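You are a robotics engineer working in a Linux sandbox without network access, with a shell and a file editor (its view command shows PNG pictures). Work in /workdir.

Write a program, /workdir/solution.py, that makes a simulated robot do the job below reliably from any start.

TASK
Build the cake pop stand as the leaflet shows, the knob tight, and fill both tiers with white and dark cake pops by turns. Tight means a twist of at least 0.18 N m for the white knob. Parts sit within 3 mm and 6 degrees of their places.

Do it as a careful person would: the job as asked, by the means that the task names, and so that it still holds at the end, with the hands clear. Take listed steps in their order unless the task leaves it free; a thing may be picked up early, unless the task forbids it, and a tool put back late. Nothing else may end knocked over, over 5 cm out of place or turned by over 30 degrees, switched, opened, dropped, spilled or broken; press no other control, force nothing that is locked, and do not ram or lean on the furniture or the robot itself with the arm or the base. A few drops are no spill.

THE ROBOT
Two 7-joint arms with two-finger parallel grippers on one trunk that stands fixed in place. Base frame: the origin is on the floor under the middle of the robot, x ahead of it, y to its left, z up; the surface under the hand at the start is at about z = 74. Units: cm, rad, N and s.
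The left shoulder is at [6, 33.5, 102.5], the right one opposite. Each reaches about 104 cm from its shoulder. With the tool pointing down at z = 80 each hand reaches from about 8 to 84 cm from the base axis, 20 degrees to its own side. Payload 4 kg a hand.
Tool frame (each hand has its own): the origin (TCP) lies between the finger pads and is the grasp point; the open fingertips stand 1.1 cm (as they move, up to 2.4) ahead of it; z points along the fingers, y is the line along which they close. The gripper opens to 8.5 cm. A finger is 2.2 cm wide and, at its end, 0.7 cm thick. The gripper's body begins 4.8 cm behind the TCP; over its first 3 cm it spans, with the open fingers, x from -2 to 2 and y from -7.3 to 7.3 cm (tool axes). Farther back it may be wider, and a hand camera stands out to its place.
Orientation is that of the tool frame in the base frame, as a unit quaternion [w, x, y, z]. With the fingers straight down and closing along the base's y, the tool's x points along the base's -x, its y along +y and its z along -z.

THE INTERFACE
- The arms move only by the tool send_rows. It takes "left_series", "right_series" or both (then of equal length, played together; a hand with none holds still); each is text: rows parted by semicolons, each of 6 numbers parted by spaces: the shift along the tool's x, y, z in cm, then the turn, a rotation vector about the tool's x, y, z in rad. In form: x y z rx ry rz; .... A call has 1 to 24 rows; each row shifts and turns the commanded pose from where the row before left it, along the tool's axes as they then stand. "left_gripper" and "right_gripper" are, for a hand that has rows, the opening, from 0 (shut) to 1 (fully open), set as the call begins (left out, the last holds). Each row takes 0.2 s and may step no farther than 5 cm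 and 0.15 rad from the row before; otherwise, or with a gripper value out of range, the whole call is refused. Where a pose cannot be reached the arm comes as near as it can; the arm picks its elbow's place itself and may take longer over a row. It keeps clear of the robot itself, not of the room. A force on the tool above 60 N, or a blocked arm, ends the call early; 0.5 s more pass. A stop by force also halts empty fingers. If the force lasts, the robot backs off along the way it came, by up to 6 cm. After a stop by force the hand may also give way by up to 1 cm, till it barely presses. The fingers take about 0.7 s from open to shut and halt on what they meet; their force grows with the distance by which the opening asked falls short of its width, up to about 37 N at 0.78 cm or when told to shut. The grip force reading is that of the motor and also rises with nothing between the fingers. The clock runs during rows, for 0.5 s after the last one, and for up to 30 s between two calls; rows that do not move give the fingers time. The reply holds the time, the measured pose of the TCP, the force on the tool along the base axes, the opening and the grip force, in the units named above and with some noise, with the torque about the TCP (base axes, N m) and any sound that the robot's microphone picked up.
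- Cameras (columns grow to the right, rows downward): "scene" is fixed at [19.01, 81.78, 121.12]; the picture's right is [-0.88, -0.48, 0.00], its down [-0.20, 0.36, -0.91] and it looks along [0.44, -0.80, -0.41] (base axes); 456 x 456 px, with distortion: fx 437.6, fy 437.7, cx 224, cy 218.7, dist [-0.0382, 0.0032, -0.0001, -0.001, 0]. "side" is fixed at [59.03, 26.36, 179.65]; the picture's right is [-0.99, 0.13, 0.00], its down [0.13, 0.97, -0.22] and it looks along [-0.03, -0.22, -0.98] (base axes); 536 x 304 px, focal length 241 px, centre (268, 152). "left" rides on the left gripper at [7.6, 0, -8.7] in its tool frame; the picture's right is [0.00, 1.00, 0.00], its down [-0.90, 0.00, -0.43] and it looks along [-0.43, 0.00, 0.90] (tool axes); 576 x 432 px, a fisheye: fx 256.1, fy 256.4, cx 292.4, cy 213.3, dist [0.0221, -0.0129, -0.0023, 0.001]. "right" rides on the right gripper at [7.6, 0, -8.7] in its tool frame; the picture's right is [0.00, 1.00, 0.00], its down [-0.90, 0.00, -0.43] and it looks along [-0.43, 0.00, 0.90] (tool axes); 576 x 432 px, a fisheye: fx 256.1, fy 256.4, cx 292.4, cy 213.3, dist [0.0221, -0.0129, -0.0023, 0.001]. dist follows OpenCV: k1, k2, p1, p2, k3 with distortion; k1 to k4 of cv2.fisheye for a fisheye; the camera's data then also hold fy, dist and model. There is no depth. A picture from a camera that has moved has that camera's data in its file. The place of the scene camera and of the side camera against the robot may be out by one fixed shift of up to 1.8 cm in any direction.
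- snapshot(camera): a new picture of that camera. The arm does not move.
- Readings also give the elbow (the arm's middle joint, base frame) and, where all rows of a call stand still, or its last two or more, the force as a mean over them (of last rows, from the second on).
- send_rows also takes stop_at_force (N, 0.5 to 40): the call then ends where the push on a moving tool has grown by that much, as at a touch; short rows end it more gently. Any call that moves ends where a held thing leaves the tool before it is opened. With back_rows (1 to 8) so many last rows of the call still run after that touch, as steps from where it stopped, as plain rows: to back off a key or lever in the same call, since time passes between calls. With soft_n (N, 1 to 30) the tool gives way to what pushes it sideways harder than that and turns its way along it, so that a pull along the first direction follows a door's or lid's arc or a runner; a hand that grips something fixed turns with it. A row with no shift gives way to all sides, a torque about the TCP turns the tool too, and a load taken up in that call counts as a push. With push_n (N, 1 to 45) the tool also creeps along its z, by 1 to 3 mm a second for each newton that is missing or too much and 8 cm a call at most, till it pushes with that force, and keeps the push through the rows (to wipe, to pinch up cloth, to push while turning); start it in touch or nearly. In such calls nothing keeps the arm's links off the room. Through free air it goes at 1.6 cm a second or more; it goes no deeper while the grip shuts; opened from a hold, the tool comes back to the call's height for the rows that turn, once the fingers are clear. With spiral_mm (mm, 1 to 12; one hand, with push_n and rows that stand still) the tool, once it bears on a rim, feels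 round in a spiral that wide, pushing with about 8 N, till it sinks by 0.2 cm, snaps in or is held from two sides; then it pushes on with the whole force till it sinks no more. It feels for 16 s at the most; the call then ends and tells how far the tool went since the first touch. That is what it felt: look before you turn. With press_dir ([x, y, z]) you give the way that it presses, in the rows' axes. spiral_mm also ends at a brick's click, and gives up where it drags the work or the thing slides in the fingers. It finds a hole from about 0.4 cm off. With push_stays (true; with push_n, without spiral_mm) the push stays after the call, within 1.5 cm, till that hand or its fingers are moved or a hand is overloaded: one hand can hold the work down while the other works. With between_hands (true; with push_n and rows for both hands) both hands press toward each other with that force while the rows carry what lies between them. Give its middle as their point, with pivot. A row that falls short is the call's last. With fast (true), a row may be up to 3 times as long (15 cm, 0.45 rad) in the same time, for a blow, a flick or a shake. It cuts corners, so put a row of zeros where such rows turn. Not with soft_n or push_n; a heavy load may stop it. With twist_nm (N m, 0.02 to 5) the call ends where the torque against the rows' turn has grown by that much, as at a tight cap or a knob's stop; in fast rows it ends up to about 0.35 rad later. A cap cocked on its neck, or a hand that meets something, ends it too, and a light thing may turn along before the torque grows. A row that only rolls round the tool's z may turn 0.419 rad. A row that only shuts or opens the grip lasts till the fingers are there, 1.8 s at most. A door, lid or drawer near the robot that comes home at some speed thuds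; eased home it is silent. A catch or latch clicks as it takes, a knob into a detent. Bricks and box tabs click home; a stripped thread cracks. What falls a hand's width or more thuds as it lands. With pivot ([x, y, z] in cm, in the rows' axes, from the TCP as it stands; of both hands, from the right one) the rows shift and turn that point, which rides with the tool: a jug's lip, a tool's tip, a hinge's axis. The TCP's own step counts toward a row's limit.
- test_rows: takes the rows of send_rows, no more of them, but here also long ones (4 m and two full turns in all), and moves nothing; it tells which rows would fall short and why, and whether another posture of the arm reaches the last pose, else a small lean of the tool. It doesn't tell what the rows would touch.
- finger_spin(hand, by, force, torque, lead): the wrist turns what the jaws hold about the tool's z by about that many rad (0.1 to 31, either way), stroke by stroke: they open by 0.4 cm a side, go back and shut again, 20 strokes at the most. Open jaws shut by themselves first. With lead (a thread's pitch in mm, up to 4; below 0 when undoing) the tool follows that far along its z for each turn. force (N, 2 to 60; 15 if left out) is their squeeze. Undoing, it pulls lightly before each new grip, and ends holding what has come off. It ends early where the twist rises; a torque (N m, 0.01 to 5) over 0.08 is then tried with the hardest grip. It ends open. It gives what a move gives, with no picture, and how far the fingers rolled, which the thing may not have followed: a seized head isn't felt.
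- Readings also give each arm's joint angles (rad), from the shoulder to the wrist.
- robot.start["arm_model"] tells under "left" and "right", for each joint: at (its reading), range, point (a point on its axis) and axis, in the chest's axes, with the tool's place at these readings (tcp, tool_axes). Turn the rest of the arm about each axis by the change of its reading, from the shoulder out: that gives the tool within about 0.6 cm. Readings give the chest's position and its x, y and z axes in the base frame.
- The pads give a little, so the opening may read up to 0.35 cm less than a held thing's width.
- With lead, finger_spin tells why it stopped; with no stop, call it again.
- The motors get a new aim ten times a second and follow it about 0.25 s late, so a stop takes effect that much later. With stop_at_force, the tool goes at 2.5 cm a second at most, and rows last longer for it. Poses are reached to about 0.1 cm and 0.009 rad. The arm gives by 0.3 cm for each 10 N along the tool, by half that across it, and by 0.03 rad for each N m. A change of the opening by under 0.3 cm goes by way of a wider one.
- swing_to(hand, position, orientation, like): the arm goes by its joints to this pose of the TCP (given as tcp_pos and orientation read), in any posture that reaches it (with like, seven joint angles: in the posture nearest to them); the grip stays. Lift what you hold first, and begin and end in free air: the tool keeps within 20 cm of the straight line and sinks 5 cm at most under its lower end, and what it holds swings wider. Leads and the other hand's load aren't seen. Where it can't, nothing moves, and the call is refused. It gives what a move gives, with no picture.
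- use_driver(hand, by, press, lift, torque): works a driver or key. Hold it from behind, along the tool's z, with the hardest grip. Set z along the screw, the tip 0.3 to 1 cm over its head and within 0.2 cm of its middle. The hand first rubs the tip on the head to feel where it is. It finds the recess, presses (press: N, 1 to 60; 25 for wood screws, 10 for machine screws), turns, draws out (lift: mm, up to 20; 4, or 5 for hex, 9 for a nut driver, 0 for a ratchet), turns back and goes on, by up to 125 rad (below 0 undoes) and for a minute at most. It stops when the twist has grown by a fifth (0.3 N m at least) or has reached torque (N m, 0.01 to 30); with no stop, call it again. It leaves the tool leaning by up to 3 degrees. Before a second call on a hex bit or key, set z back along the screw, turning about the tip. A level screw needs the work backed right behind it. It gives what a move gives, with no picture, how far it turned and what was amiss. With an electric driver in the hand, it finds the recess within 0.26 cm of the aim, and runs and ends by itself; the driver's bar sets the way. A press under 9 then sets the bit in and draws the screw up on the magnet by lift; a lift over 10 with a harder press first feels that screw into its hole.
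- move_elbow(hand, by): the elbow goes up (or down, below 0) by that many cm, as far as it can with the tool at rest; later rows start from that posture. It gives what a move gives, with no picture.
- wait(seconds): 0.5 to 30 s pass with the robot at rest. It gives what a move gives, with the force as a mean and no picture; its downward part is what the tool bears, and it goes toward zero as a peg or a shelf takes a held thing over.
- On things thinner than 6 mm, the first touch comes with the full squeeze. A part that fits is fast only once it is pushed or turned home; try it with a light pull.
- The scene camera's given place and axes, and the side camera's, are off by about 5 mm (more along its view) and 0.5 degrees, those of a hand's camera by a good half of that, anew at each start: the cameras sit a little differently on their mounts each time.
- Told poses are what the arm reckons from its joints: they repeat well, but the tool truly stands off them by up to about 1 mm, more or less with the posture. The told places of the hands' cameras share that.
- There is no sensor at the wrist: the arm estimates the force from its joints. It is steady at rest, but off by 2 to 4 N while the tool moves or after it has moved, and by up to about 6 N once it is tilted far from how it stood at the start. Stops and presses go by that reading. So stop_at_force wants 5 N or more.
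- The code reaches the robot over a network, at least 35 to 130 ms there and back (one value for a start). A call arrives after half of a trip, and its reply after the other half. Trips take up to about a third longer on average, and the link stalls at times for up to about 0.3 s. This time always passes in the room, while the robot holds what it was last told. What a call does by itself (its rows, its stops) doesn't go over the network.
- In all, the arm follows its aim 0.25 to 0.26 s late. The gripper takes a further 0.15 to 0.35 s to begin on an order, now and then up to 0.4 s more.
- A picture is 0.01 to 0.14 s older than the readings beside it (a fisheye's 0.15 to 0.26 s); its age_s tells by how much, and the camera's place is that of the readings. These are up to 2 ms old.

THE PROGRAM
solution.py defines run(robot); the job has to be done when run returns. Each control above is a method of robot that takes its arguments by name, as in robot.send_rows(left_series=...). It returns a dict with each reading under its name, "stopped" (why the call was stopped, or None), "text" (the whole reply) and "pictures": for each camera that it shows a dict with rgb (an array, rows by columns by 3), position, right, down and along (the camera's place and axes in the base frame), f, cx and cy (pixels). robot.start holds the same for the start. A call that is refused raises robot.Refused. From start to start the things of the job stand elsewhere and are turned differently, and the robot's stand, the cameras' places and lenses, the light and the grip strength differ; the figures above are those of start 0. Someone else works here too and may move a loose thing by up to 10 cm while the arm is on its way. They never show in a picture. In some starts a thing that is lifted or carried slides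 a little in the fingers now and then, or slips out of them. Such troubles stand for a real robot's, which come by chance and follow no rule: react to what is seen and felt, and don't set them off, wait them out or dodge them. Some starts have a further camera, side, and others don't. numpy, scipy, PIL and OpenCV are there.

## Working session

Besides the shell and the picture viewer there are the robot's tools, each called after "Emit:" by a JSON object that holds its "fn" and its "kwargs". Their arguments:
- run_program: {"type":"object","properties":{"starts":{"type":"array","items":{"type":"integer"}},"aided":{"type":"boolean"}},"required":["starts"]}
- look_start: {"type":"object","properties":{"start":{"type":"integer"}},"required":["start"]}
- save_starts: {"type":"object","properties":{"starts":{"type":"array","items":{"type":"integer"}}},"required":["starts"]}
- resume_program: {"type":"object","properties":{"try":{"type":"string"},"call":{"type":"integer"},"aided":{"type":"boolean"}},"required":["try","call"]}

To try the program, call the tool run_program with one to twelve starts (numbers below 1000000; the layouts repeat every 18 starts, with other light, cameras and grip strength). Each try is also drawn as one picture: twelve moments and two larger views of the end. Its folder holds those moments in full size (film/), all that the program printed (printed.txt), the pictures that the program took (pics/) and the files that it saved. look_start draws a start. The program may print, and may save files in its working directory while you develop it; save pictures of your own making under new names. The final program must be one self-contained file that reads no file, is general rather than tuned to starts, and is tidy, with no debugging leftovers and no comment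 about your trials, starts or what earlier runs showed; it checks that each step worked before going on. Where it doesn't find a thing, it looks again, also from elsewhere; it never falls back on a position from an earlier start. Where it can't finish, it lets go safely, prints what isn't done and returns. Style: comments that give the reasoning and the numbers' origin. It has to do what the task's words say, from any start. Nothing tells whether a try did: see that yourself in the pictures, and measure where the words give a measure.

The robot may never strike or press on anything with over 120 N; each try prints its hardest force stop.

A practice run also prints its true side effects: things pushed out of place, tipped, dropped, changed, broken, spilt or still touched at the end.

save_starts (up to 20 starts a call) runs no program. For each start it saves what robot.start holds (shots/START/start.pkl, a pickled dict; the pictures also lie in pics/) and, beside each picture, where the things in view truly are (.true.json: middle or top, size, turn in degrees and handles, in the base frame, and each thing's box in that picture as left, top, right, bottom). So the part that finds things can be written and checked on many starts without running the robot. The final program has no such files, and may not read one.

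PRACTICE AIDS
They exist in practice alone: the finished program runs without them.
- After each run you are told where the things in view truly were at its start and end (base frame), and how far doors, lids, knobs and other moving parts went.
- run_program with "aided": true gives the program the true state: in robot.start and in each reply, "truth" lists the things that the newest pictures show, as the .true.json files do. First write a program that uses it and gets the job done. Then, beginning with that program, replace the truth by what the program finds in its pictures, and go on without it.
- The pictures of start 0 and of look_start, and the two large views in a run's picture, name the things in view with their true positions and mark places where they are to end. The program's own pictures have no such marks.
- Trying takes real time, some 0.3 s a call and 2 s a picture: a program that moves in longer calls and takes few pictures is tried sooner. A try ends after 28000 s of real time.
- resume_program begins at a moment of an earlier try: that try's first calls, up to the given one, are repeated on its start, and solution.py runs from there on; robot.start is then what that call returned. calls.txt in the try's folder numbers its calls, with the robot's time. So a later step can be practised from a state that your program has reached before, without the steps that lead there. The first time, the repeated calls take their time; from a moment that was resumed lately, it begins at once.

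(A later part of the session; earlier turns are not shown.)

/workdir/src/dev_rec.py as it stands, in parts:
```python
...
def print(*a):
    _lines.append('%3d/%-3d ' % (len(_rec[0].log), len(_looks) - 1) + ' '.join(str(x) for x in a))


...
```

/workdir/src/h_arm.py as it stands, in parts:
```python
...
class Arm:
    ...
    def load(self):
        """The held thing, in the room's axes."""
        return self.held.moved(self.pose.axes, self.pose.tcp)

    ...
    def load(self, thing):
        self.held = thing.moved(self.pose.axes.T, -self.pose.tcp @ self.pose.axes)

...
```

Emit:
{"fn": "run_program", "kwargs": {"starts": [113,123,105,106,111,117], "aided": true}}

```text
start 113: the program ran to its end; ended at 686 s after 306 calls; force stops 0; side effects: none; picture: runs/024_start113/film.png
truly, at the start (base frame, cm): round stand foot middle [57.5, 5.0, 80.7], turned -95.0 degrees; white column middle [49.7, 23.8, 76.0], turned -104.0 degrees; upper tier middle [65.3, 36.0, 76.6], turned 171.0 degrees; brass collar middle [49.7, 34.9, 74.6], turned -158.0 degrees; white cake pop middle [53.1, -12.0, 77.7], turned 151.0 degrees; dark cake pop middle [55.3, -26.4, 80.0], turned -90.0 degrees; white cake pop middle [49.1, -19.2, 75.0], turned 162.0 degrees; dark cake pop middle [62.4, -9.1, 80.0], turned -90.0 degrees; white cake pop middle [62.4, -15.9, 80.0], turned -90.0 degrees; dark cake pop middle [62.3, -30.0, 80.0], turned -90.0 degrees; white cake pop middle [62.4, -23.1, 80.0], turned -90.0 degrees; dark cake pop middle [69.3, -19.4, 80.0], turned -90.0 degrees; white cake pop middle [82.3, -19.4, 75.0], turned 60.0 degrees; dark cake pop middle [71.1, -14.6, 77.9], turned -97.0 degrees; white knob middle [68.4, 23.0, 75.9],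 turned -90.0 degrees; drying block middle [62.4, -19.5, 75.8], turned -90.0 degrees
truly, at the end (base frame, cm): round stand foot middle [57.8, 5.0, 80.7], turned -95.0 degrees; white column middle [57.8, 5.1, 78.8], turned -52.0 degrees; upper tier middle [57.7, 5.0, 83.0], turned -97.0 degrees; brass collar middle [57.8, 5.0, 85.8], turned -90.0 degrees; white cake pop middle [53.1, -12.0, 77.7], turned 151.0 degrees; dark cake pop middle [55.3, -26.4, 80.0], turned -90.0 degrees; white cake pop middle [49.1, -19.2, 75.0], turned 162.0 degrees; dark cake pop middle [62.4, -9.1, 80.0], turned -90.0 degrees; white cake pop middle [62.4, -15.9, 80.0], turned -90.0 degrees; dark cake pop middle [62.3, -30.0, 80.0], turned -90.0 degrees; white cake pop middle [62.4, -23.1, 80.0], turned -90.0 degrees; dark cake pop middle [69.3, -19.4, 80.0], turned -90.0 degrees; white cake pop middle [82.3, -19.4, 75.0], turned 60.0 degrees; dark cake pop middle [71.1, -14.6, 77.9], turned -97.0 degrees; white knob middle [57.8, 5.0, 87.9], turned -154.0 degrees; stand parts tray middle [62.4, 30.0, 74.5], turned -90.0 degrees
265/37  The knob has borne a twist of about 0.30 N m.
268/37  Trouble: the right arm was stopped: stopped in row 3 (right hand): the held thing left the tool; the commanded pose is now the measured one.
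307/53  Not done: a dark cake pop in the tier, a white cake pop in the tier, a dark cake pop in the tier, a white cake pop in the tier, a dark cake pop in the foot, a white cake pop in the foot, a dark cake pop in the foot, a white cake pop in the foot, a dark cake pop in the foot, a white cake pop in the foot.

start 123: the program ran to its end; ended at 690 s after 303 calls; force stops 0; side effects: none; picture: runs/024_start123/film.png
truly, at the start (base frame, cm): round stand foot middle [54.9, 1.2, 80.7], turned -92.0 degrees; white column middle [48.4, 28.5, 76.0], turned -68.0 degrees; upper tier middle [60.0, 30.1, 76.6], turned -88.0 degrees; brass collar middle [40.4, 16.8, 74.6], turned 107.0 degrees; white cake pop middle [55.5, -17.4, 80.0], turned -90.0 degrees; dark cake pop middle [52.1, -36.2, 75.0], turned 11.0 degrees; white cake pop middle [46.7, -23.2, 75.0], turned 111.0 degrees; dark cake pop middle [62.4, -14.0, 80.0], turned -90.0 degrees; white cake pop middle [62.4, -20.9, 80.0], turned -90.0 degrees; dark cake pop middle [62.3, -35.1, 80.0], turned -90.0 degrees; white cake pop middle [62.4, -28.1, 80.0], turned -90.0 degrees; dark cake pop middle [69.3, -24.4, 80.0], turned -90.0 degrees; white cake pop middle [69.4, -31.4, 80.0], turned -90.0 degrees; dark cake pop middle [72.3, -14.2, 75.0], turned 17.0 degrees; white knob middle [67.8, 18.3, 75.9], turned -99.0 degrees; stand parts tray middle [60.2, 25.9, 74.5], turned -88.0 degrees
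truly, at the end (base frame, cm): round stand foot middle [54.9, 1.1, 80.7], turned -93.0 degrees; white column middle [54.9, 1.0, 78.8], turned 154.0 degrees; upper tier middle [54.9, 1.1, 83.0], turned -2.0 degrees; brass collar middle [54.9, 1.1, 85.8], turned -15.0 degrees; white cake pop middle [55.5, -17.4, 80.0], turned -90.0 degrees; dark cake pop middle [52.1, -36.2, 75.0], turned 11.0 degrees; white cake pop middle [46.7, -23.2, 75.0], turned 111.0 degrees; dark cake pop middle [62.4, -14.0, 80.0], turned -90.0 degrees; white cake pop middle [62.4, -20.9, 80.0], turned -90.0 degrees; dark cake pop middle [62.3, -35.1, 80.0], turned -90.0 degrees; white cake pop middle [62.4, -28.1, 80.0], turned -90.0 degrees; dark cake pop middle [69.3, -24.4, 80.0], turned -90.0 degrees; white cake pop middle [69.4, -31.4, 80.0], turned -90.0 degrees; dark cake pop middle [72.3, -14.2, 75.0], turned 17.0 degrees; white knob middle [54.9, 1.1, 87.9], turned -168.0 degrees; stand parts tray middle [60.2, 25.9, 74.5], turned -88.0 degrees
262/41  The knob has borne a twist of about 0.30 N m.
265/41  Trouble: the left arm was stopped: stopped in row 3 (left hand): the held thing left the tool; the commanded pose is now the measured one.
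304/57  Not done: a dark cake pop in the tier, a white cake pop in the tier, a dark cake pop in the tier, a white cake pop in the tier, a dark cake pop in the foot, a white cake pop in the foot, a dark cake pop in the foot, a white cake pop in the foot, a dark cake pop in the foot, a white cake pop in the foot.

start 105: the program ran to its end; ended at 890 s after 364 calls; force stops 0; side effects: none; picture: runs/024_start105/film.png
truly, at the start (base frame, cm): round stand foot middle [54.9, 1.3, 80.7], turned -92.0 degrees; white column middle [48.4, 28.6, 76.0], turned -68.0 degrees; upper tier middle [60.0, 30.2, 76.6], turned -88.0 degrees; brass collar middle [40.4, 16.8, 74.6], turned 107.0 degrees; white cake pop middle [55.5, -17.4, 80.0], turned -90.0 degrees; dark cake pop middle [52.1, -36.2, 75.0], turned 11.0 degrees; white cake pop middle [46.7, -23.1, 75.0], turned 111.0 degrees; dark cake pop middle [62.4, -14.0, 80.0], turned -90.0 degrees; white cake pop middle [62.4, -20.9, 80.0], turned -90.0 degrees; dark cake pop middle [62.3, -35.0, 80.0], turned -90.0 degrees; white cake pop middle [62.4, -28.1, 80.0], turned -90.0 degrees; dark cake pop middle [69.3, -24.4, 80.0], turned -90.0 degrees; white cake pop middle [69.4, -31.4, 80.0], turned -90.0 degrees; dark cake pop middle [72.3, -14.2, 75.0], turned 17.0 degrees; white knob middle [67.8, 18.3, 75.9], turned -99.0 degrees; drying block middle [62.4, -24.5, 75.8], turned -90.0 degrees
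truly, at the end (base frame, cm): round stand foot middle [55.7, 3.6, 80.7], turned -99.0 degrees; white column middle [55.7, 3.6, 78.8], turned 143.0 degrees; upper tier middle [55.7, 3.6, 83.0], turned -11.0 degrees; brass collar middle [55.7, 3.6, 85.8], turned 112.0 degrees; white cake pop middle [55.5, -17.4, 80.0], turned -90.0 degrees; dark cake pop middle [52.1, -36.2, 75.0], turned 11.0 degrees; white cake pop middle [46.7, -23.1, 75.0], turned 111.0 degrees; dark cake pop middle [62.4, -14.0, 80.0], turned -90.0 degrees; white cake pop middle [62.4, -20.9, 80.0], turned -90.0 degrees; dark cake pop middle [62.3, -35.0, 80.0], turned -90.0 degrees; white cake pop middle [62.4, -28.1, 80.0], turned -90.0 degrees; dark cake pop middle [69.3, -24.4, 80.0], turned -90.0 degrees; white cake pop middle [69.4, -31.4, 80.0], turned -90.0 degrees; dark cake pop middle [72.3, -14.2, 75.0], turned 17.0 degrees; white knob middle [55.7, 3.6, 87.9], turned -117.0 degrees; stand parts tray middle [60.1, 26.0, 74.5], turned -88.0 degrees
the white knob has left the right hand.
204/52  Trouble: the left arm was stopped: stopped in row 3 (left hand): the held thing left the tool; the commanded pose is now the measured one.
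324/66  The knob has borne a twist of about 0.30 N m.
327/66  Trouble: the left arm was stopped: stopped in row 6 (left hand): the held thing left the tool; the commanded pose is now the measured one.
365/82  Not done: a dark cake pop in the tier, a white cake pop in the tier, a dark cake pop in the tier, a white cake pop in the tier, a dark cake pop in the foot, a white cake pop in the foot, a dark cake pop in the foot, a white cake pop in the foot, a dark cake pop in the foot, a white cake pop in the foot.

start 106: the program ran to its end; ended at 602 s after 268 calls; force stops 0; side effects: none; picture: runs/024_start106/film.png
truly, at the start (base frame, cm): round stand foot middle [56.7, 6.0, 80.7], turned -91.0 degrees; white column middle [50.3, 21.7, 76.0], turned 171.0 degrees; upper tier middle [58.7, 35.8, 76.6], turned 87.0 degrees; brass collar middle [41.1, 31.3, 74.6], turned 113.0 degrees; white cake pop middle [50.5, -11.5, 75.0], turned 12.0 degrees; dark cake pop middle [50.3, -34.8, 75.0], turned 55.0 degrees; white cake pop middle [46.8, -22.8, 75.0], turned 13.0 degrees; dark cake pop middle [62.4, -9.0, 80.0], turned -90.0 degrees; white cake pop middle [62.4, -15.9, 80.0], turned -90.0 degrees; dark cake pop middle [62.3, -30.0, 80.0], turned -90.0 degrees; white cake pop middle [62.4, -23.1, 80.0], turned -90.0 degrees; dark cake pop middle [69.3, -19.4, 80.0], turned -90.0 degrees; white cake pop middle [77.8, -21.2, 75.0], turned -141.0 degrees; dark cake pop middle [71.3, -6.7, 75.0], turned -11.0 degrees; white knob middle [67.7, 24.9, 75.9], turned 29.0 degrees; drying block middle [62.4, -19.5, 75.8], turned -90.0 degrees
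truly, at the end (base frame, cm): round stand foot middle [56.8, 5.9, 80.7], turned -91.0 degrees; white column middle [56.7, 5.9, 78.8], turned 20.0 degrees; upper tier middle [56.8, 5.9, 83.0], turned -179.0 degrees; brass collar middle [56.8, 5.9, 85.8], turned 113.0 degrees; white cake pop middle [50.5, -11.5, 75.0], turned 12.0 degrees; dark cake pop middle [50.3, -34.8, 75.0], turned 55.0 degrees; white cake pop middle [46.8, -22.8, 75.0], turned 13.0 degrees; dark cake pop middle [62.4, -9.0, 80.0], turned -90.0 degrees; white cake pop middle [62.4, -15.9, 80.0], turned -90.0 degrees; dark cake pop middle [62.3, -30.0, 80.0], turned -90.0 degrees; white cake pop middle [62.4, -23.1, 80.0], turned -90.0 degrees; dark cake pop middle [69.3, -19.4, 80.0], turned -90.0 degrees; white cake pop middle [77.8, -21.2, 75.0], turned -141.0 degrees; dark cake pop middle [71.3, -6.7, 75.0], turned -11.0 degrees; white knob middle [56.8, 5.9, 87.9], turned 56.0 degrees; stand parts tray middle [62.4, 30.0, 74.5], turned -90.0 degrees
264/37  The knob has borne a twist of about 0.30 N m.
269/37  Not done: a dark cake pop in the tier, a white cake pop in the tier, a dark cake pop in the tier, a white cake pop in the tier, a dark cake pop in the foot, a white cake pop in the foot, a dark cake pop in the foot, a white cake pop in the foot, a dark cake pop in the foot, a white cake pop in the foot.

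start 111: the program ran to its end; ended at 560 s after 216 calls; force stops 0; side effects: none; picture: runs/024_start111/film.png
truly, at the start (base frame, cm): round stand foot middle [58.8, -5.8, 80.7], turned -92.0 degrees; white column middle [49.8, 11.1, 76.0], turned -118.0 degrees; upper tier middle [59.7, 23.0, 76.6], turned 118.0 degrees; brass collar middle [70.4, 29.7, 75.0], turned -130.0 degrees; white cake pop middle [48.6, -23.4, 75.0], turned 153.0 degrees; dark cake pop middle [40.3, -32.2, 75.0], turned 10.0 degrees; white cake pop middle [46.9, -31.1, 75.0], turned -72.0 degrees; dark cake pop middle [62.4, -19.0, 80.0], turned -90.0 degrees; white cake pop middle [62.5, -25.9, 80.0], turned -90.0 degrees; dark cake pop middle [62.3, -40.0, 80.0], turned -90.0 degrees; white cake pop middle [62.4, -33.1, 80.0], turned -90.0 degrees; dark cake pop middle [69.3, -29.4, 80.0], turned -90.0 degrees; white cake pop middle [69.4, -36.5, 80.0], turned -90.0 degrees; dark cake pop middle [69.3, -22.4, 80.0], turned -90.0 degrees; white knob middle [68.4, 13.0, 75.9], turned -90.0 degrees; drying block middle [62.4, -29.5, 75.8], turned -90.0 degrees
truly, at the end (base frame, cm): round stand foot middle [58.6, -5.5, 80.7], turned -93.0 degrees; white column middle [58.5, -5.5, 78.8], turned -50.0 degrees; upper tier middle [58.6, -5.5, 83.0], turned 86.0 degrees; brass collar middle [58.6, -5.5, 85.8], turned 17.0 degrees; white cake pop middle [48.6, -23.4, 75.0], turned 153.0 degrees; dark cake pop middle [40.3, -32.2, 75.0], turned 10.0 degrees; white cake pop middle [46.9, -31.1, 75.0], turned -72.0 degrees; dark cake pop middle [62.4, -19.0, 80.0], turned -90.0 degrees; white cake pop middle [62.5, -25.9, 80.0], turned -90.0 degrees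; dark cake pop middle [62.3, -40.0, 80.0], turned -90.0 degrees; white cake pop middle [62.4, -33.1, 80.0], turned -90.0 degrees; dark cake pop middle [69.3, -29.4, 80.0], turned -90.0 degrees; white cake pop middle [69.4, -36.5, 80.0], turned -90.0 degrees; dark cake pop middle [69.3, -22.4, 80.0], turned -90.0 degrees; white knob middle [58.6, -5.5, 87.9], turned -96.0 degrees; drying block middle [62.4, -29.5, 75.8], turned -90.0 degrees
211/37  The knob has borne a twist of about 0.30 N m.
217/37  Not done: a dark cake pop in the tier, a white cake pop in the tier, a dark cake pop in the tier, a white cake pop in the tier, a dark cake pop in the foot, a white cake pop in the foot, a dark cake pop in the foot, a white cake pop in the foot, a dark cake pop in the foot, a white cake pop in the foot.

start 117: the program ran to its end; ended at 655 s after 264 calls; force stops 0; side effects: none; picture: runs/024_start117/film.png
truly, at the start (base frame, cm): round stand foot middle [62.4, 16.1, 80.7], turned -98.0 degrees; white column middle [45.6, 28.4, 76.0], turned 103.0 degrees; upper tier middle [67.4, 44.2, 76.6], turned -90.0 degrees; brass collar middle [75.4, 39.9, 75.0], turned -168.0 degrees; white cake pop middle [66.2, 8.1, 77.3], turned -162.0 degrees; dark cake pop middle [54.7, -17.9, 75.0], turned 35.0 degrees; white cake pop middle [53.1, -7.6, 75.0], turned 117.0 degrees; dark cake pop middle [67.4, 0.9, 80.0], turned -90.0 degrees; white cake pop middle [67.4, -6.0, 80.0], turned -90.0 degrees; dark cake pop middle [67.4, -20.1, 80.0], turned -90.0 degrees; white cake pop middle [67.4, -13.1, 80.0], turned -90.0 degrees; dark cake pop middle [74.3, -9.4, 80.0], turned -90.0 degrees; white cake pop middle [81.3, -16.4, 75.0], turned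 12.0 degrees; dark cake pop middle [74.4, -2.5, 80.0], turned -90.0 degrees; white knob middle [73.4, 33.0, 75.9], turned -90.0 degrees; drying block middle [67.4, -9.5, 75.8], turned -90.0 degrees
truly, at the end (base frame, cm): round stand foot middle [61.7, 16.0, 80.7], turned -101.0 degrees; white column middle [61.7, 15.9, 78.8], turned 125.0 degrees; upper tier middle [61.7, 15.9, 83.0], turned -98.0 degrees; brass collar middle [61.7, 16.0, 85.8], turned 108.0 degrees; white cake pop middle [49.4, 3.7, 75.0], turned 144.0 degrees; dark cake pop middle [54.7, -17.9, 75.0], turned 35.0 degrees; white cake pop middle [53.1, -7.6, 75.0], turned 117.0 degrees; dark cake pop middle [67.4, 0.9, 80.0], turned -90.0 degrees; white cake pop middle [67.4, -6.0, 80.0], turned -90.0 degrees; dark cake pop middle [67.4, -20.1, 80.0], turned -90.0 degrees; white cake pop middle [67.4, -13.1, 80.0], turned -90.0 degrees; dark cake pop middle [74.3, -9.4, 80.0], turned -90.0 degrees; white cake pop middle [81.3, -16.4, 75.0], turned 12.0 degrees; dark cake pop middle [74.4, -2.5, 80.0], turned -90.0 degrees; white knob middle [61.7, 16.0, 87.9], turned -89.0 degrees; churn bridge middle [58.1, -76.5, 79.3], turned -90.0 degrees
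223/41  The knob has borne a twist of about 0.30 N m.
226/41  Trouble: the right arm was stopped: stopped in row 6 (right hand): the held thing left the tool; the commanded pose is now the measured one.
265/57  Not done: a dark cake pop in the tier, a white cake pop in the tier, a dark cake pop in the tier, a white cake pop in the tier, a dark cake pop in the foot, a white cake pop in the foot, a dark cake pop in the foot, a white cake pop in the foot, a dark cake pop in the foot, a white cake pop in the foot.
```

```bash
cd /workdir; for s in 113 123 105 106 111 117; do echo == $s; grep -h "press\|spin \|twists\|squeeze\|Trouble\|knob height\|pulled\|survey" runs/024_start$s/dev.txt | cut -c1-220; done
```

```text
== 113
 36/13     survey [57.51  4.93 -0.09] 45 [] tie col col kno whi whi:b whi whi:b whi dar:b dar:b dar dar:b dar:b
120/32     press 5.0 5.15 lean 45 [ 0.03 -0.15  0.03] [1.37 3.78 2.9 ] [ 1.4   6.38 28.4 ] [0.18 0.17 0.19]
128/34     pulled 0.44 rose 0.00 [-2.2  1.6 -2.4]
142/37     spin None 2.26
143/37     spin None 1.752
144/37     spin the twist at the wrist rose to the torque asked for 0.176
152/37     knob height -0.04
158/37     squeeze 33.3 2.1866019417475724
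265/37     twists [0.25 0.19 0.23 0.15 0.13 0.13 0.12 0.16 0.17 0.14 0.26 0.18]
268/37  Trouble: the right arm was stopped: stopped in row 3 (right hand): the held thing left the tool; the commanded pose is now the measured one.
306/53     survey [57.8   5.   -0.08] 44 ['column', 'tier', 'collar', 'knob'] whi whi:b whi:b whi whi dar:b dar:b dar dar:b dar:b
== 123
 36/13     survey [54.87  1.28 -0.04] 45 [] tie col col kno whi:b whi:b whi:b whi:b whi dar dar:b dar dar:b dar:b
142/36     press 5.0 5.17 lean 45 [-0.   -0.13 -0.01] [-0.6 -0.6 -0.8] [-1.1  2.8 29.1] [ 0.85  0.64 -0.08]
150/38     pulled 0.38 rose 0.00 [-0.6  0.1 -6.4]
164/41     spin None -2.416
165/41     spin None -1.916
166/41     spin the twist at the wrist rose to the torque asked for 0.703
174/41     knob height 0.00
176/41     squeeze 29.4 0.0
262/41     twists [0.16 0.22 0.06 0.18 0.19 0.12 0.23 0.24 0.25]
265/41  Trouble: the left arm was stopped: stopped in row 3 (left hand): the held thing left the tool; the commanded pose is now the measured one.
303/57     survey [54.88  1.1  -0.04] 46 ['column', 'tier', 'collar', 'knob'] whi:b whi:b whi:b whi:b whi dar dar dar:b dar:b dar:b
== 105
 36/13     survey [54.86  1.24 -0.04] 45 [] tie col col kno whi:b whi:b whi:b whi whi:b dar dar:b dar dar:b dar:b
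142/36     press 5.0 5.12 lean 45 [-0.03 -0.1  -0.01] [ 2.4 -1.1  1.4] [-2.7  5.4 28.7] [0.53 0.24 0.04]
151/38  Trouble: the white knob has left the right hand.
180/50     survey [54.91  1.57 -0.01] 44 ['column', 'tier', 'collar'] kno whi:b whi:b whi:b whi:b whi dar dar:b dar dar:b dar:b
186/50     press 5.0 5.05 lean 45 [ 0.11 -0.3   0.02] [ 0.98 -0.7   2.3 ] [-3.97  1.87 28.6 ] [ 0.65  0.2  -0.08]
196/52     spin None -1.798
197/52     spin the grip shut on nothing -0.105
204/52  Trouble: the left arm was stopped: stopped in row 3 (left hand): the held thing left the tool; the commanded pose is now the measured one.
235/64     survey [56.21  2.58 -0.04] 43 ['column', 'tier', 'collar'] kno whi:b whi:b whi:b whi whi:b dar dar:b dar dar:b dar:b
241/64     press 5.0 5.21 lean 45 [ 0.15 -0.2  -0.01] [ 2.31 -0.52  1.1 ] [-0.7   4.16 27.5 ] [ 0.41  0.2  -0.06]
251/66     spin None -0.209
252/66     spin the twist at the wrist rose to the torque asked for -1.04
260/66     knob height -0.06
266/66     squeeze 24.4 2.1554216867469873
324/66     twists [0.14 0.25 0.17 0.21 0.34]
327/66  Trouble: the left arm was stopped: stopped in row 6 (left hand): the held thing left the tool; the commanded pose is now the measured one.
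364/82     survey [55.68  3.65 -0.15] 44 ['column', 'tier', 'collar', 'knob'] whi:b whi:b whi:b whi:b whi dar dar dar:b dar:b dar:b
== 106
 36/13     survey [56.63  6.03 -0.01] 45 [] tie col col kno whi whi whi:b whi:b whi dar dar dar:b dar:b dar:b
119/32     press 0.0 0.0 lean 45 [-0.01 -0.07 -0.22] [-0.07 -0.12  4.1 ] [-0.16 -2.11 28.6 ] [-0.03 -0.19  0.09]
127/34     pulled 0.35 rose 0.00 [-3.  -1.6 -5.6]
141/37     spin None 2.246
142/37     spin None 1.754
143/37     spin the twist at the wrist rose to the torque asked for 0.094
151/37     knob height -0.02
157/37     squeeze 32.7 2.232086330935252
264/37     twists [0.1  0.11 0.18 0.21 0.18 0.19 0.16 0.1  0.12 0.12 0.21 0.25]
== 111
 36/13     survey [58.81 -5.78 -0.03] 45 [] tie col col kno whi:b whi whi:b whi:b whi dar dar:b dar:b dar:b dar:b
122/32     press 5.0 5.07 lean 45 [ 0.   -0.08  0.06] [-1.57 -0.32  0.7 ] [-1.63  2.98 28.5 ] [0.2  0.22 0.13]
130/34     pulled 0.36 rose 0.00 [-2.6  0.6 -2.1]
144/37     spin None 2.269
145/37     spin None 1.735
146/37     spin the twist at the wrist rose to the torque asked for -0.134
154/37     knob height -0.02
160/37     squeeze 20.1 2.2492974238875885
211/37     twists [0.3  0.24 0.22 0.29]
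== 117
 36/13     survey [62.32 16.18 -0.14] 45 [] tie col col kno whi:b whi:b whi whi whi dar dar:b dar:b dar:b dar:b
138/36     press 5.0 5.21 lean 45 [ 0.   -0.11 -0.04] [-1.8 -1.1 -0.4] [-2.7  4.1 27.5] [ 0.41  0.02 -0.27]
146/38     pulled 0.42 rose 0.00 [ 1.2 -0.4 -7. ]
160/41     spin None 2.234
161/41     spin None 1.738
162/41     spin the twist at the wrist rose to the torque asked for 0.026
170/41     knob height -0.06
172/41     squeeze 24.7 0.0
223/41     twists [0.22 0.28 0.32 0.26]
226/41  Trouble: the right arm was stopped: stopped in row 6 (right hand): the held thing left the tool; the commanded pose is now the measured one.
264/57     survey [61.63 16.08 -0.18] 48 ['column', 'tier', 'collar', 'knob'] whi:b whi whi:b whi whi dar dar:b dar:b dar:b dar:b
```

View /workdir/runs/024_start105/film.png

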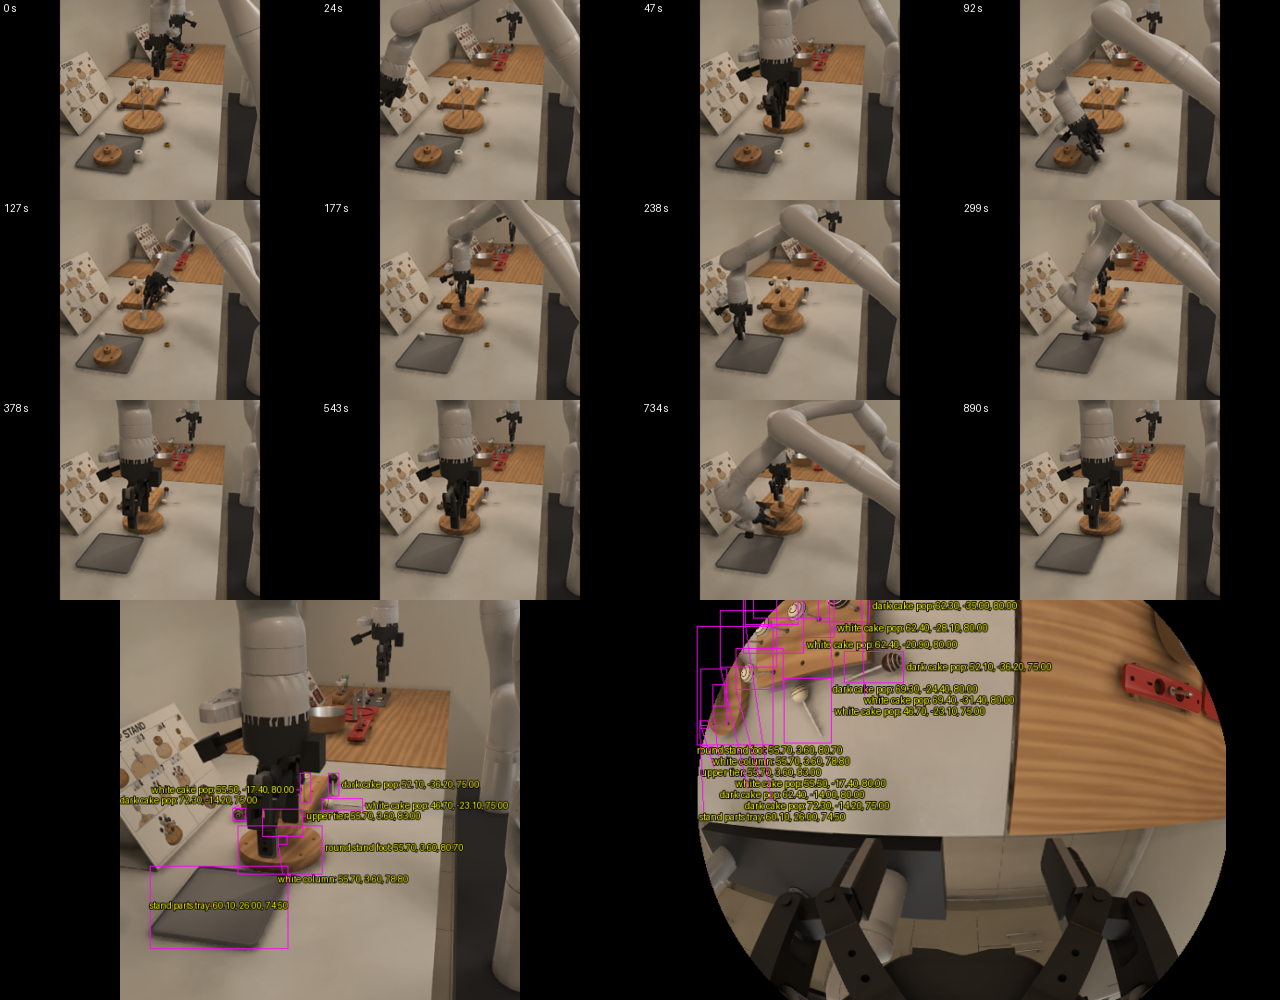

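```bash
cd /workdir && cat > t_h24.py <<'EOF'
import pickle,sys,numpy as np
np.set_printoptions(precision=2,suppress=True,linewidth=220)
log=pickle.load(open(sys.argv[1]+'/log.pkl','rb'))
a,b=int(sys.argv[2]),int(sys.argv[3])
for i in range(a,b):
    n,kw,r=log[i]
    if isinstance(r,str): print(i,n,r); continue
    foot=[t for t in r.get('truth',[]) or [] if 'foot' in str(t.get('name',''))] if n=='snapshot' else ''
    ks={k:v for k,v in kw.items() if not k.endswith('series') and k not in('pivot','press_dir','like','position','orientation')}
    who=''.join(k[0] for k in kw if k.endswith('series'))
    if n=='snapshot':
        print(i,'snap',kw, [(t['middle'],t.get('turn')) for t in foot] if foot else ''); continue
    print(i,n[:6],who,ks,'L',np.array(r['left_tcp_pos']),np.array(r['left_wrist_force']),r['left_grip_width'],r['left_grasp_force'],'R',np.array(r['right_tcp_pos']),np.array(r['right_wrist_force']),r['right_grip_width'],(r.get('stopped') or '')[:60])
EOF
python3 t_h24.py runs/024_start105 138 158; python3 t_h24.py runs/024_start105 180 212;
```

```text
138 send_r l {} L [54.8  14.4  83.17] [0.6 0.5 1. ] 4.95 0.0 R [54.75  1.65 91.73] [-0.2  1.8 -0.3] 2.84 
139 send_r l {} L [54.86 10.   79.66] [0.3 2.7 1.8] 4.95 0.1 R [54.75  1.65 91.73] [-0.4  1.1  0. ] 2.84 
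140 send_r l {'stop_at_force': 6} L [54.85 10.02 79.05] [1.1 2.4 1.4] 4.95 0.2 R [54.75  1.65 91.73] [-2.   0.3 -0.3] 2.84 stopped in row 7 (left hand): the force on the tool changed 
141 send_r l {'push_n': 28, 'push_stays': True} L [54.94 10.03 79.  ] [-5.4 -2.7 28.7] 5.12 5.4 R [54.7   1.64 91.76] [ 0.3  0.5 -0.8] 2.84 
142 send_r r {} L [54.95 10.03 79.  ] [-5.  -2.8 28.7] 5.12 5.6 R [54.82  1.61 91.78] [ 0.2  1.1 -0.4] 2.84 
180 send_r r {} L [ 39.99  51.01 104.9 ] [0.6 1.4 0.1] 8.51 0.1 R [ 40.14 -50.95 105.07] [ 0.6  2.1 -1.3] 8.48 
181 send_r l {'left_gripper': 0.5882352941176471} L [ 39.99  51.02 104.9 ] [0.6 0.8 0.3] 5.05 0.0 R [ 40.13 -50.97 105.08] [ 0.8  1.7 -0.7] 8.48 
182 send_r l {} L [61.22 12.58 83.34] [0.9 0.2 2.5] 5.05 0.1 R [ 40.14 -50.97 105.07] [-0.5  0.6 -0.1] 8.48 
183 send_r l {} L [59.14  8.82 79.68] [1.2 0.9 1. ] 5.05 0.0 R [ 40.13 -50.98 105.08] [-0.9 -0.6 -0.5] 8.48 
184 send_r l {'stop_at_force': 6} L [59.15  8.93 79.06] [1.1 0.5 2.3] 5.05 0.5 R [ 40.13 -50.97 105.08] [-0.8  1.2  0. ] 8.48 stopped in row 6 (left hand): the force on the tool changed 
185 send_r l {'push_n': 28, 'push_stays': True} L [59.46  8.85 79.03] [-3.6 -2.5 28.6] 5.05 3.2 R [ 40.05 -50.98 105.1 ] [-1.3  0.8 -0.9] 8.48 
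186 send_r r {'right_gripper': np.float64(0.5529411764705883)} L [59.51  8.8  79.03] [-3.6 -3.  21.7] 5.05 3.1 R [ 40.04 -50.98 105.12] [-0.4 -0.1 -0.8] 4.69 
187 send_r r {} L [59.52  8.77 79.02] [-2.  -0.1 30.3] 5.05 2.2 R [54.87  1.55 96.01] [-0.7  0.8 -0.4] 4.69 Traceback (most recent call last):
  File "/workdir/t_h24.py", line 12, in <module>
    print(i,'snap',kw, [(t['middle'],t.get('turn')) for t in foot] if foot else ''); continue
                         ~^^^^^^^^^^
KeyError: 'middle'
Traceback (most recent call last):
  File "/workdir/t_h24.py", line 12, in <module>
    print(i,'snap',kw, [(t['middle'],t.get('turn')) for t in foot] if foot else ''); continue
                         ~^^^^^^^^^^
KeyError: 'middle'
```

```bash
cd /workdir && python3 t_h24.py runs/024_start105 236 262; python3 t_h24.py runs/024_start105 318 332; echo; python3 t_h24.py runs/024_start117 134 165;  python3 t_h24.py runs/024_start117 218 230
```

```text
236 send_r l {'left_gripper': 0.5882352941176471} L [ 40.06  50.97 105.12] [ 1.5 -0.1 -1.1] 5.05 0.1 R [ 40.17 -50.98 105.06] [-0.1  0.6 -0.1] 8.51 
237 send_r l {} L [59.53 14.82 83.3 ] [0.4 1.5 0.1] 5.05 0.0 R [ 40.17 -50.98 105.06] [-1.5  0.   0.1] 8.51 
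238 send_r l {} L [58.42 10.81 79.68] [0.8 1.2 2.4] 5.05 0.1 R [ 40.17 -50.98 105.06] [-1.   0.9 -0.3] 8.51 
239 send_r l {'stop_at_force': 6} L [58.41 10.82 79.05] [1.1 2.1 1.1] 5.05 0.1 R [ 40.16 -50.98 105.06] [-1.   0.  -0.3] 8.51 stopped in row 7 (left hand): the force on the tool changed 
240 send_r l {'push_n': 28, 'push_stays': True} L [58.64 10.86 79.  ] [-4.2  0.4 27.5] 5.21 8.5 R [ 40.11 -50.98 105.08] [ 0.5  0.1 -0.8] 8.51 
241 send_r r {'right_gripper': np.float64(0.5529411764705883)} L [58.64 10.86 79.  ] [-4.5  0.3 27.2] 5.21 8.0 R [ 40.15 -50.97 105.1 ] [ 0.4 -0.3 -0.4] 4.72 
242 send_r r {} L [58.64 10.86 79.  ] [-3.6  1.2 27.6] 5.15 7.5 R [56.08  2.66 95.64] [-0.9  0.3 -0.3] 4.72 
318 send_r r {} L [58.91 10.59 78.48] [ 1.5 -4.7 29.1] 5.35 7.1 R [55.91  3.23 89.68] [-4.8  4.7  1.2] 2.84 
319 send_r r {} L [58.91 10.59 78.48] [ 0.9 -4.3 29. ] 5.35 6.6 R [55.96  3.24 89.65] [-3.8  6.   2.2] 2.84 
320 send_r r {} L [58.91 10.59 78.48] [ 0.6 -4.  28.6] 5.35 6.2 R [56.07  3.18 89.64] [-1.5  7.   0.9] 2.84 
321 send_r r {} L [58.91 10.59 78.48] [ 1.2 -3.8 28.9] 5.35 6.8 R [56.21  3.04 89.66] [-1.6  5.2  0.1] 2.84 
322 send_r r {'right_gripper': 0.5529411764705883} L [58.91 10.59 78.48] [ 1.1 -3.8 29.6] 5.35 6.7 R [56.23  3.03 89.69] [-1.4  1.3 -0.3] 4.69 
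323 send_r r {} L [58.91 10.59 78.48] [ 1.7 -3.1 28.8] 5.31 6.3 R [56.26  2.67 89.55] [ 0.2  0.4 -0.4] 4.69 
324 send_r r {'right_gripper': 0.5529411764705883} L [58.91 10.59 78.48] [ 1.5 -2.9 29.1] 5.31 7.1 R [56.3   2.64 89.58] [ 1.   1.6 -0.5] 4.69 
325 send_r r {} L [58.91 10.59 78.48] [ 1.8 -3.3 28.7] 5.31 6.2 R [56.25  2.66 94.53] [-0.2  0.9 -1.5] 4.69 
326 send_r l {} L [58.51 11.45 79.01] [0.9 0.8 1.1] 5.68 0.0 R [56.28  2.68 94.48] [-1.8  1.  -1. ] 4.69 stopped in row 6 (left hand): the held thing left the tool; 
327 send_r r {} L [58.51 11.48 79.05] [2.  1.8 4. ] 5.08 0.6 R [ 39.97 -50.98 105.01] [-0.9  1.7 -0.5] 4.69 
328 send_r l {} L [ 40.03  51.05 105.03] [ 1.2  1.  -0.4] 5.05 0.0 R [ 40.02 -50.95 105.  ] [-0.9  1.1  0.9] 4.69 
329 send_r l {'left_gripper': 1.0} L [ 40.03  51.04 105.03] [1.6 0.6 0.3] 8.51 0.0 R [ 40.02 -50.96 105.  ] [-0.4  1.3  0.6] 4.69 
330 send_r l {} L [41.93 37.96 99.94] [0.1 1.2 0.4] 8.51 0.0 R [ 40.02 -50.96 105.  ] [-0.4  1.   0.6] 4.69 

134 send_r r {} L [62.52 16.05 91.92] [ 0.4 -0.3  1.4] 2.83 25.1 R [49.65 16.05 83.24] [2.2 3.4 0.3] 5.05 
135 send_r r {} L [62.51 16.05 91.93] [-1.2 -0.1  0.4] 2.83 24.9 R [54.   16.06 79.68] [ 2.2  0.6 -1.4] 5.05 
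136 send_r r {'stop_at_force': 6} L [62.51 16.05 91.93] [-0.7  0.4  0.7] 2.83 24.8 R [54.03 16.07 79.04] [ 1.8  1.1 -0.4] 5.05 stopped in row 7 (right hand): the force on the tool changed
137 send_r r {'push_n': 28, 'push_stays': True} L [62.46 16.03 91.96] [-0.9  0.8 -0.6] 2.83 24.7 R [53.98 16.15 78.97] [ 2.7 -4.1 27.5] 5.21 
138 send_r l {} L [62.39 16.06 91.95] [ 0.  -0.6  0. ] 2.83 25.3 R [53.98 16.15 78.96] [ 2.5 -3.6 27.5] 5.21 
218 send_r l {} L [62.5  16.02 89.6 ] [ 1.1 -0.2  0.9] 2.89 24.6 R [54.15 16.4  78.9 ] [ 3.1 -0.4 27.7] 5.21 
219 send_r l {} L [62.4  16.07 89.6 ] [1.1 2.3 1.1] 2.89 24.5 R [54.15 16.39 78.9 ] [ 3.3 -1.4 27.5] 5.21 
220 send_r l {} L [62.42 16.03 89.6 ] [0.3 3.6 0.8] 2.89 24.4 R [54.15 16.39 78.9 ] [ 3.6 -0.9 27.5] 5.21 
221 send_r l {'left_gripper': 0.5529411764705883} L [62.43 15.97 89.56] [1.9 1.6 0.4] 4.67 0.0 R [54.15 16.39 78.9 ] [ 3.3 -0.8 27.7] 5.21 
222 send_r l {} L [62.42 15.97 89.58] [ 0.4  0.7 -0.3] 4.67 0.1 R [54.15 16.4  78.89] [ 4.1 -0.4 27.7] 5.24 
223 send_r l {'left_gripper': 0.5529411764705883} L [62.44 15.99 89.54] [-0.2  0.6  0.3] 4.67 0.1 R [54.15 16.39 78.89] [ 3.9 -0.5 27.6] 5.21 
224 send_r l {} L [62.34 15.99 94.64] [ 0.2 -0.3  0.6] 4.67 0.0 R [54.16 16.39 78.89] [ 3.6 -0.9 27.8] 5.24 
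225 send_r r {} L [62.38 16.01 94.59] [-0.1  0.6  1. ] 4.67 0.1 R [53.52 16.24 78.98] [ 0.4  3.2 -0.3] 5.99 stopped in row 6 (right hand): the held thing left the tool;
226 send_r r {} L [62.38 16.02 94.6 ] [0.4 0.5 1.4] 4.67 0.0 R [ 44.82 -27.34 100.34] [ 1.6  0.9 -1.6] 5.05 
227 send_r r {} L [62.39 16.01 94.6 ] [ 1.  -0.2  0.8] 4.67 0.0 R [ 40.21 -50.99 105.08] [ 1.   1.  -2.4] 5.05 
228 send_r l {} L [ 40.04  50.98 104.98] [ 1.  -0.1  0.2] 4.67 0.1 R [ 40.22 -50.97 105.09] [ 0.6  0.9 -3.1] 5.05 
229 send_r l {'left_gripper': 1.0} L [ 40.04  50.98 104.97] [1.  0.7 2.1] 8.48 0.0 R [ 40.21 -50.99 105.09] [ 1.   0.6 -3.4] 5.05 Traceback (most recent call last):
  File "/workdir/t_h24.py", line 12, in <module>
    print(i,'snap',kw, [(t['middle'],t.get('turn')) for t in foot] if foot else ''); continue
                         ~^^^^^^^^^^
KeyError: 'middle'
Traceback (most recent call last):
  File "/workdir/t_h24.py", line 12, in <module>
    print(i,'snap',kw, [(t['middle'],t.get('turn')) for t in foot] if foot else ''); continue
                         ~^^^^^^^^^^
KeyError: 'middle'
Traceback (most recent call last):
  File "/workdir/t_h24.py", line 12, in <module>
    print(i,'snap',kw, [(t['middle'],t.get('turn')) for t in foot] if foot else ''); continue
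                         ~^^^^^^^^^^
KeyError: 'middle'
```

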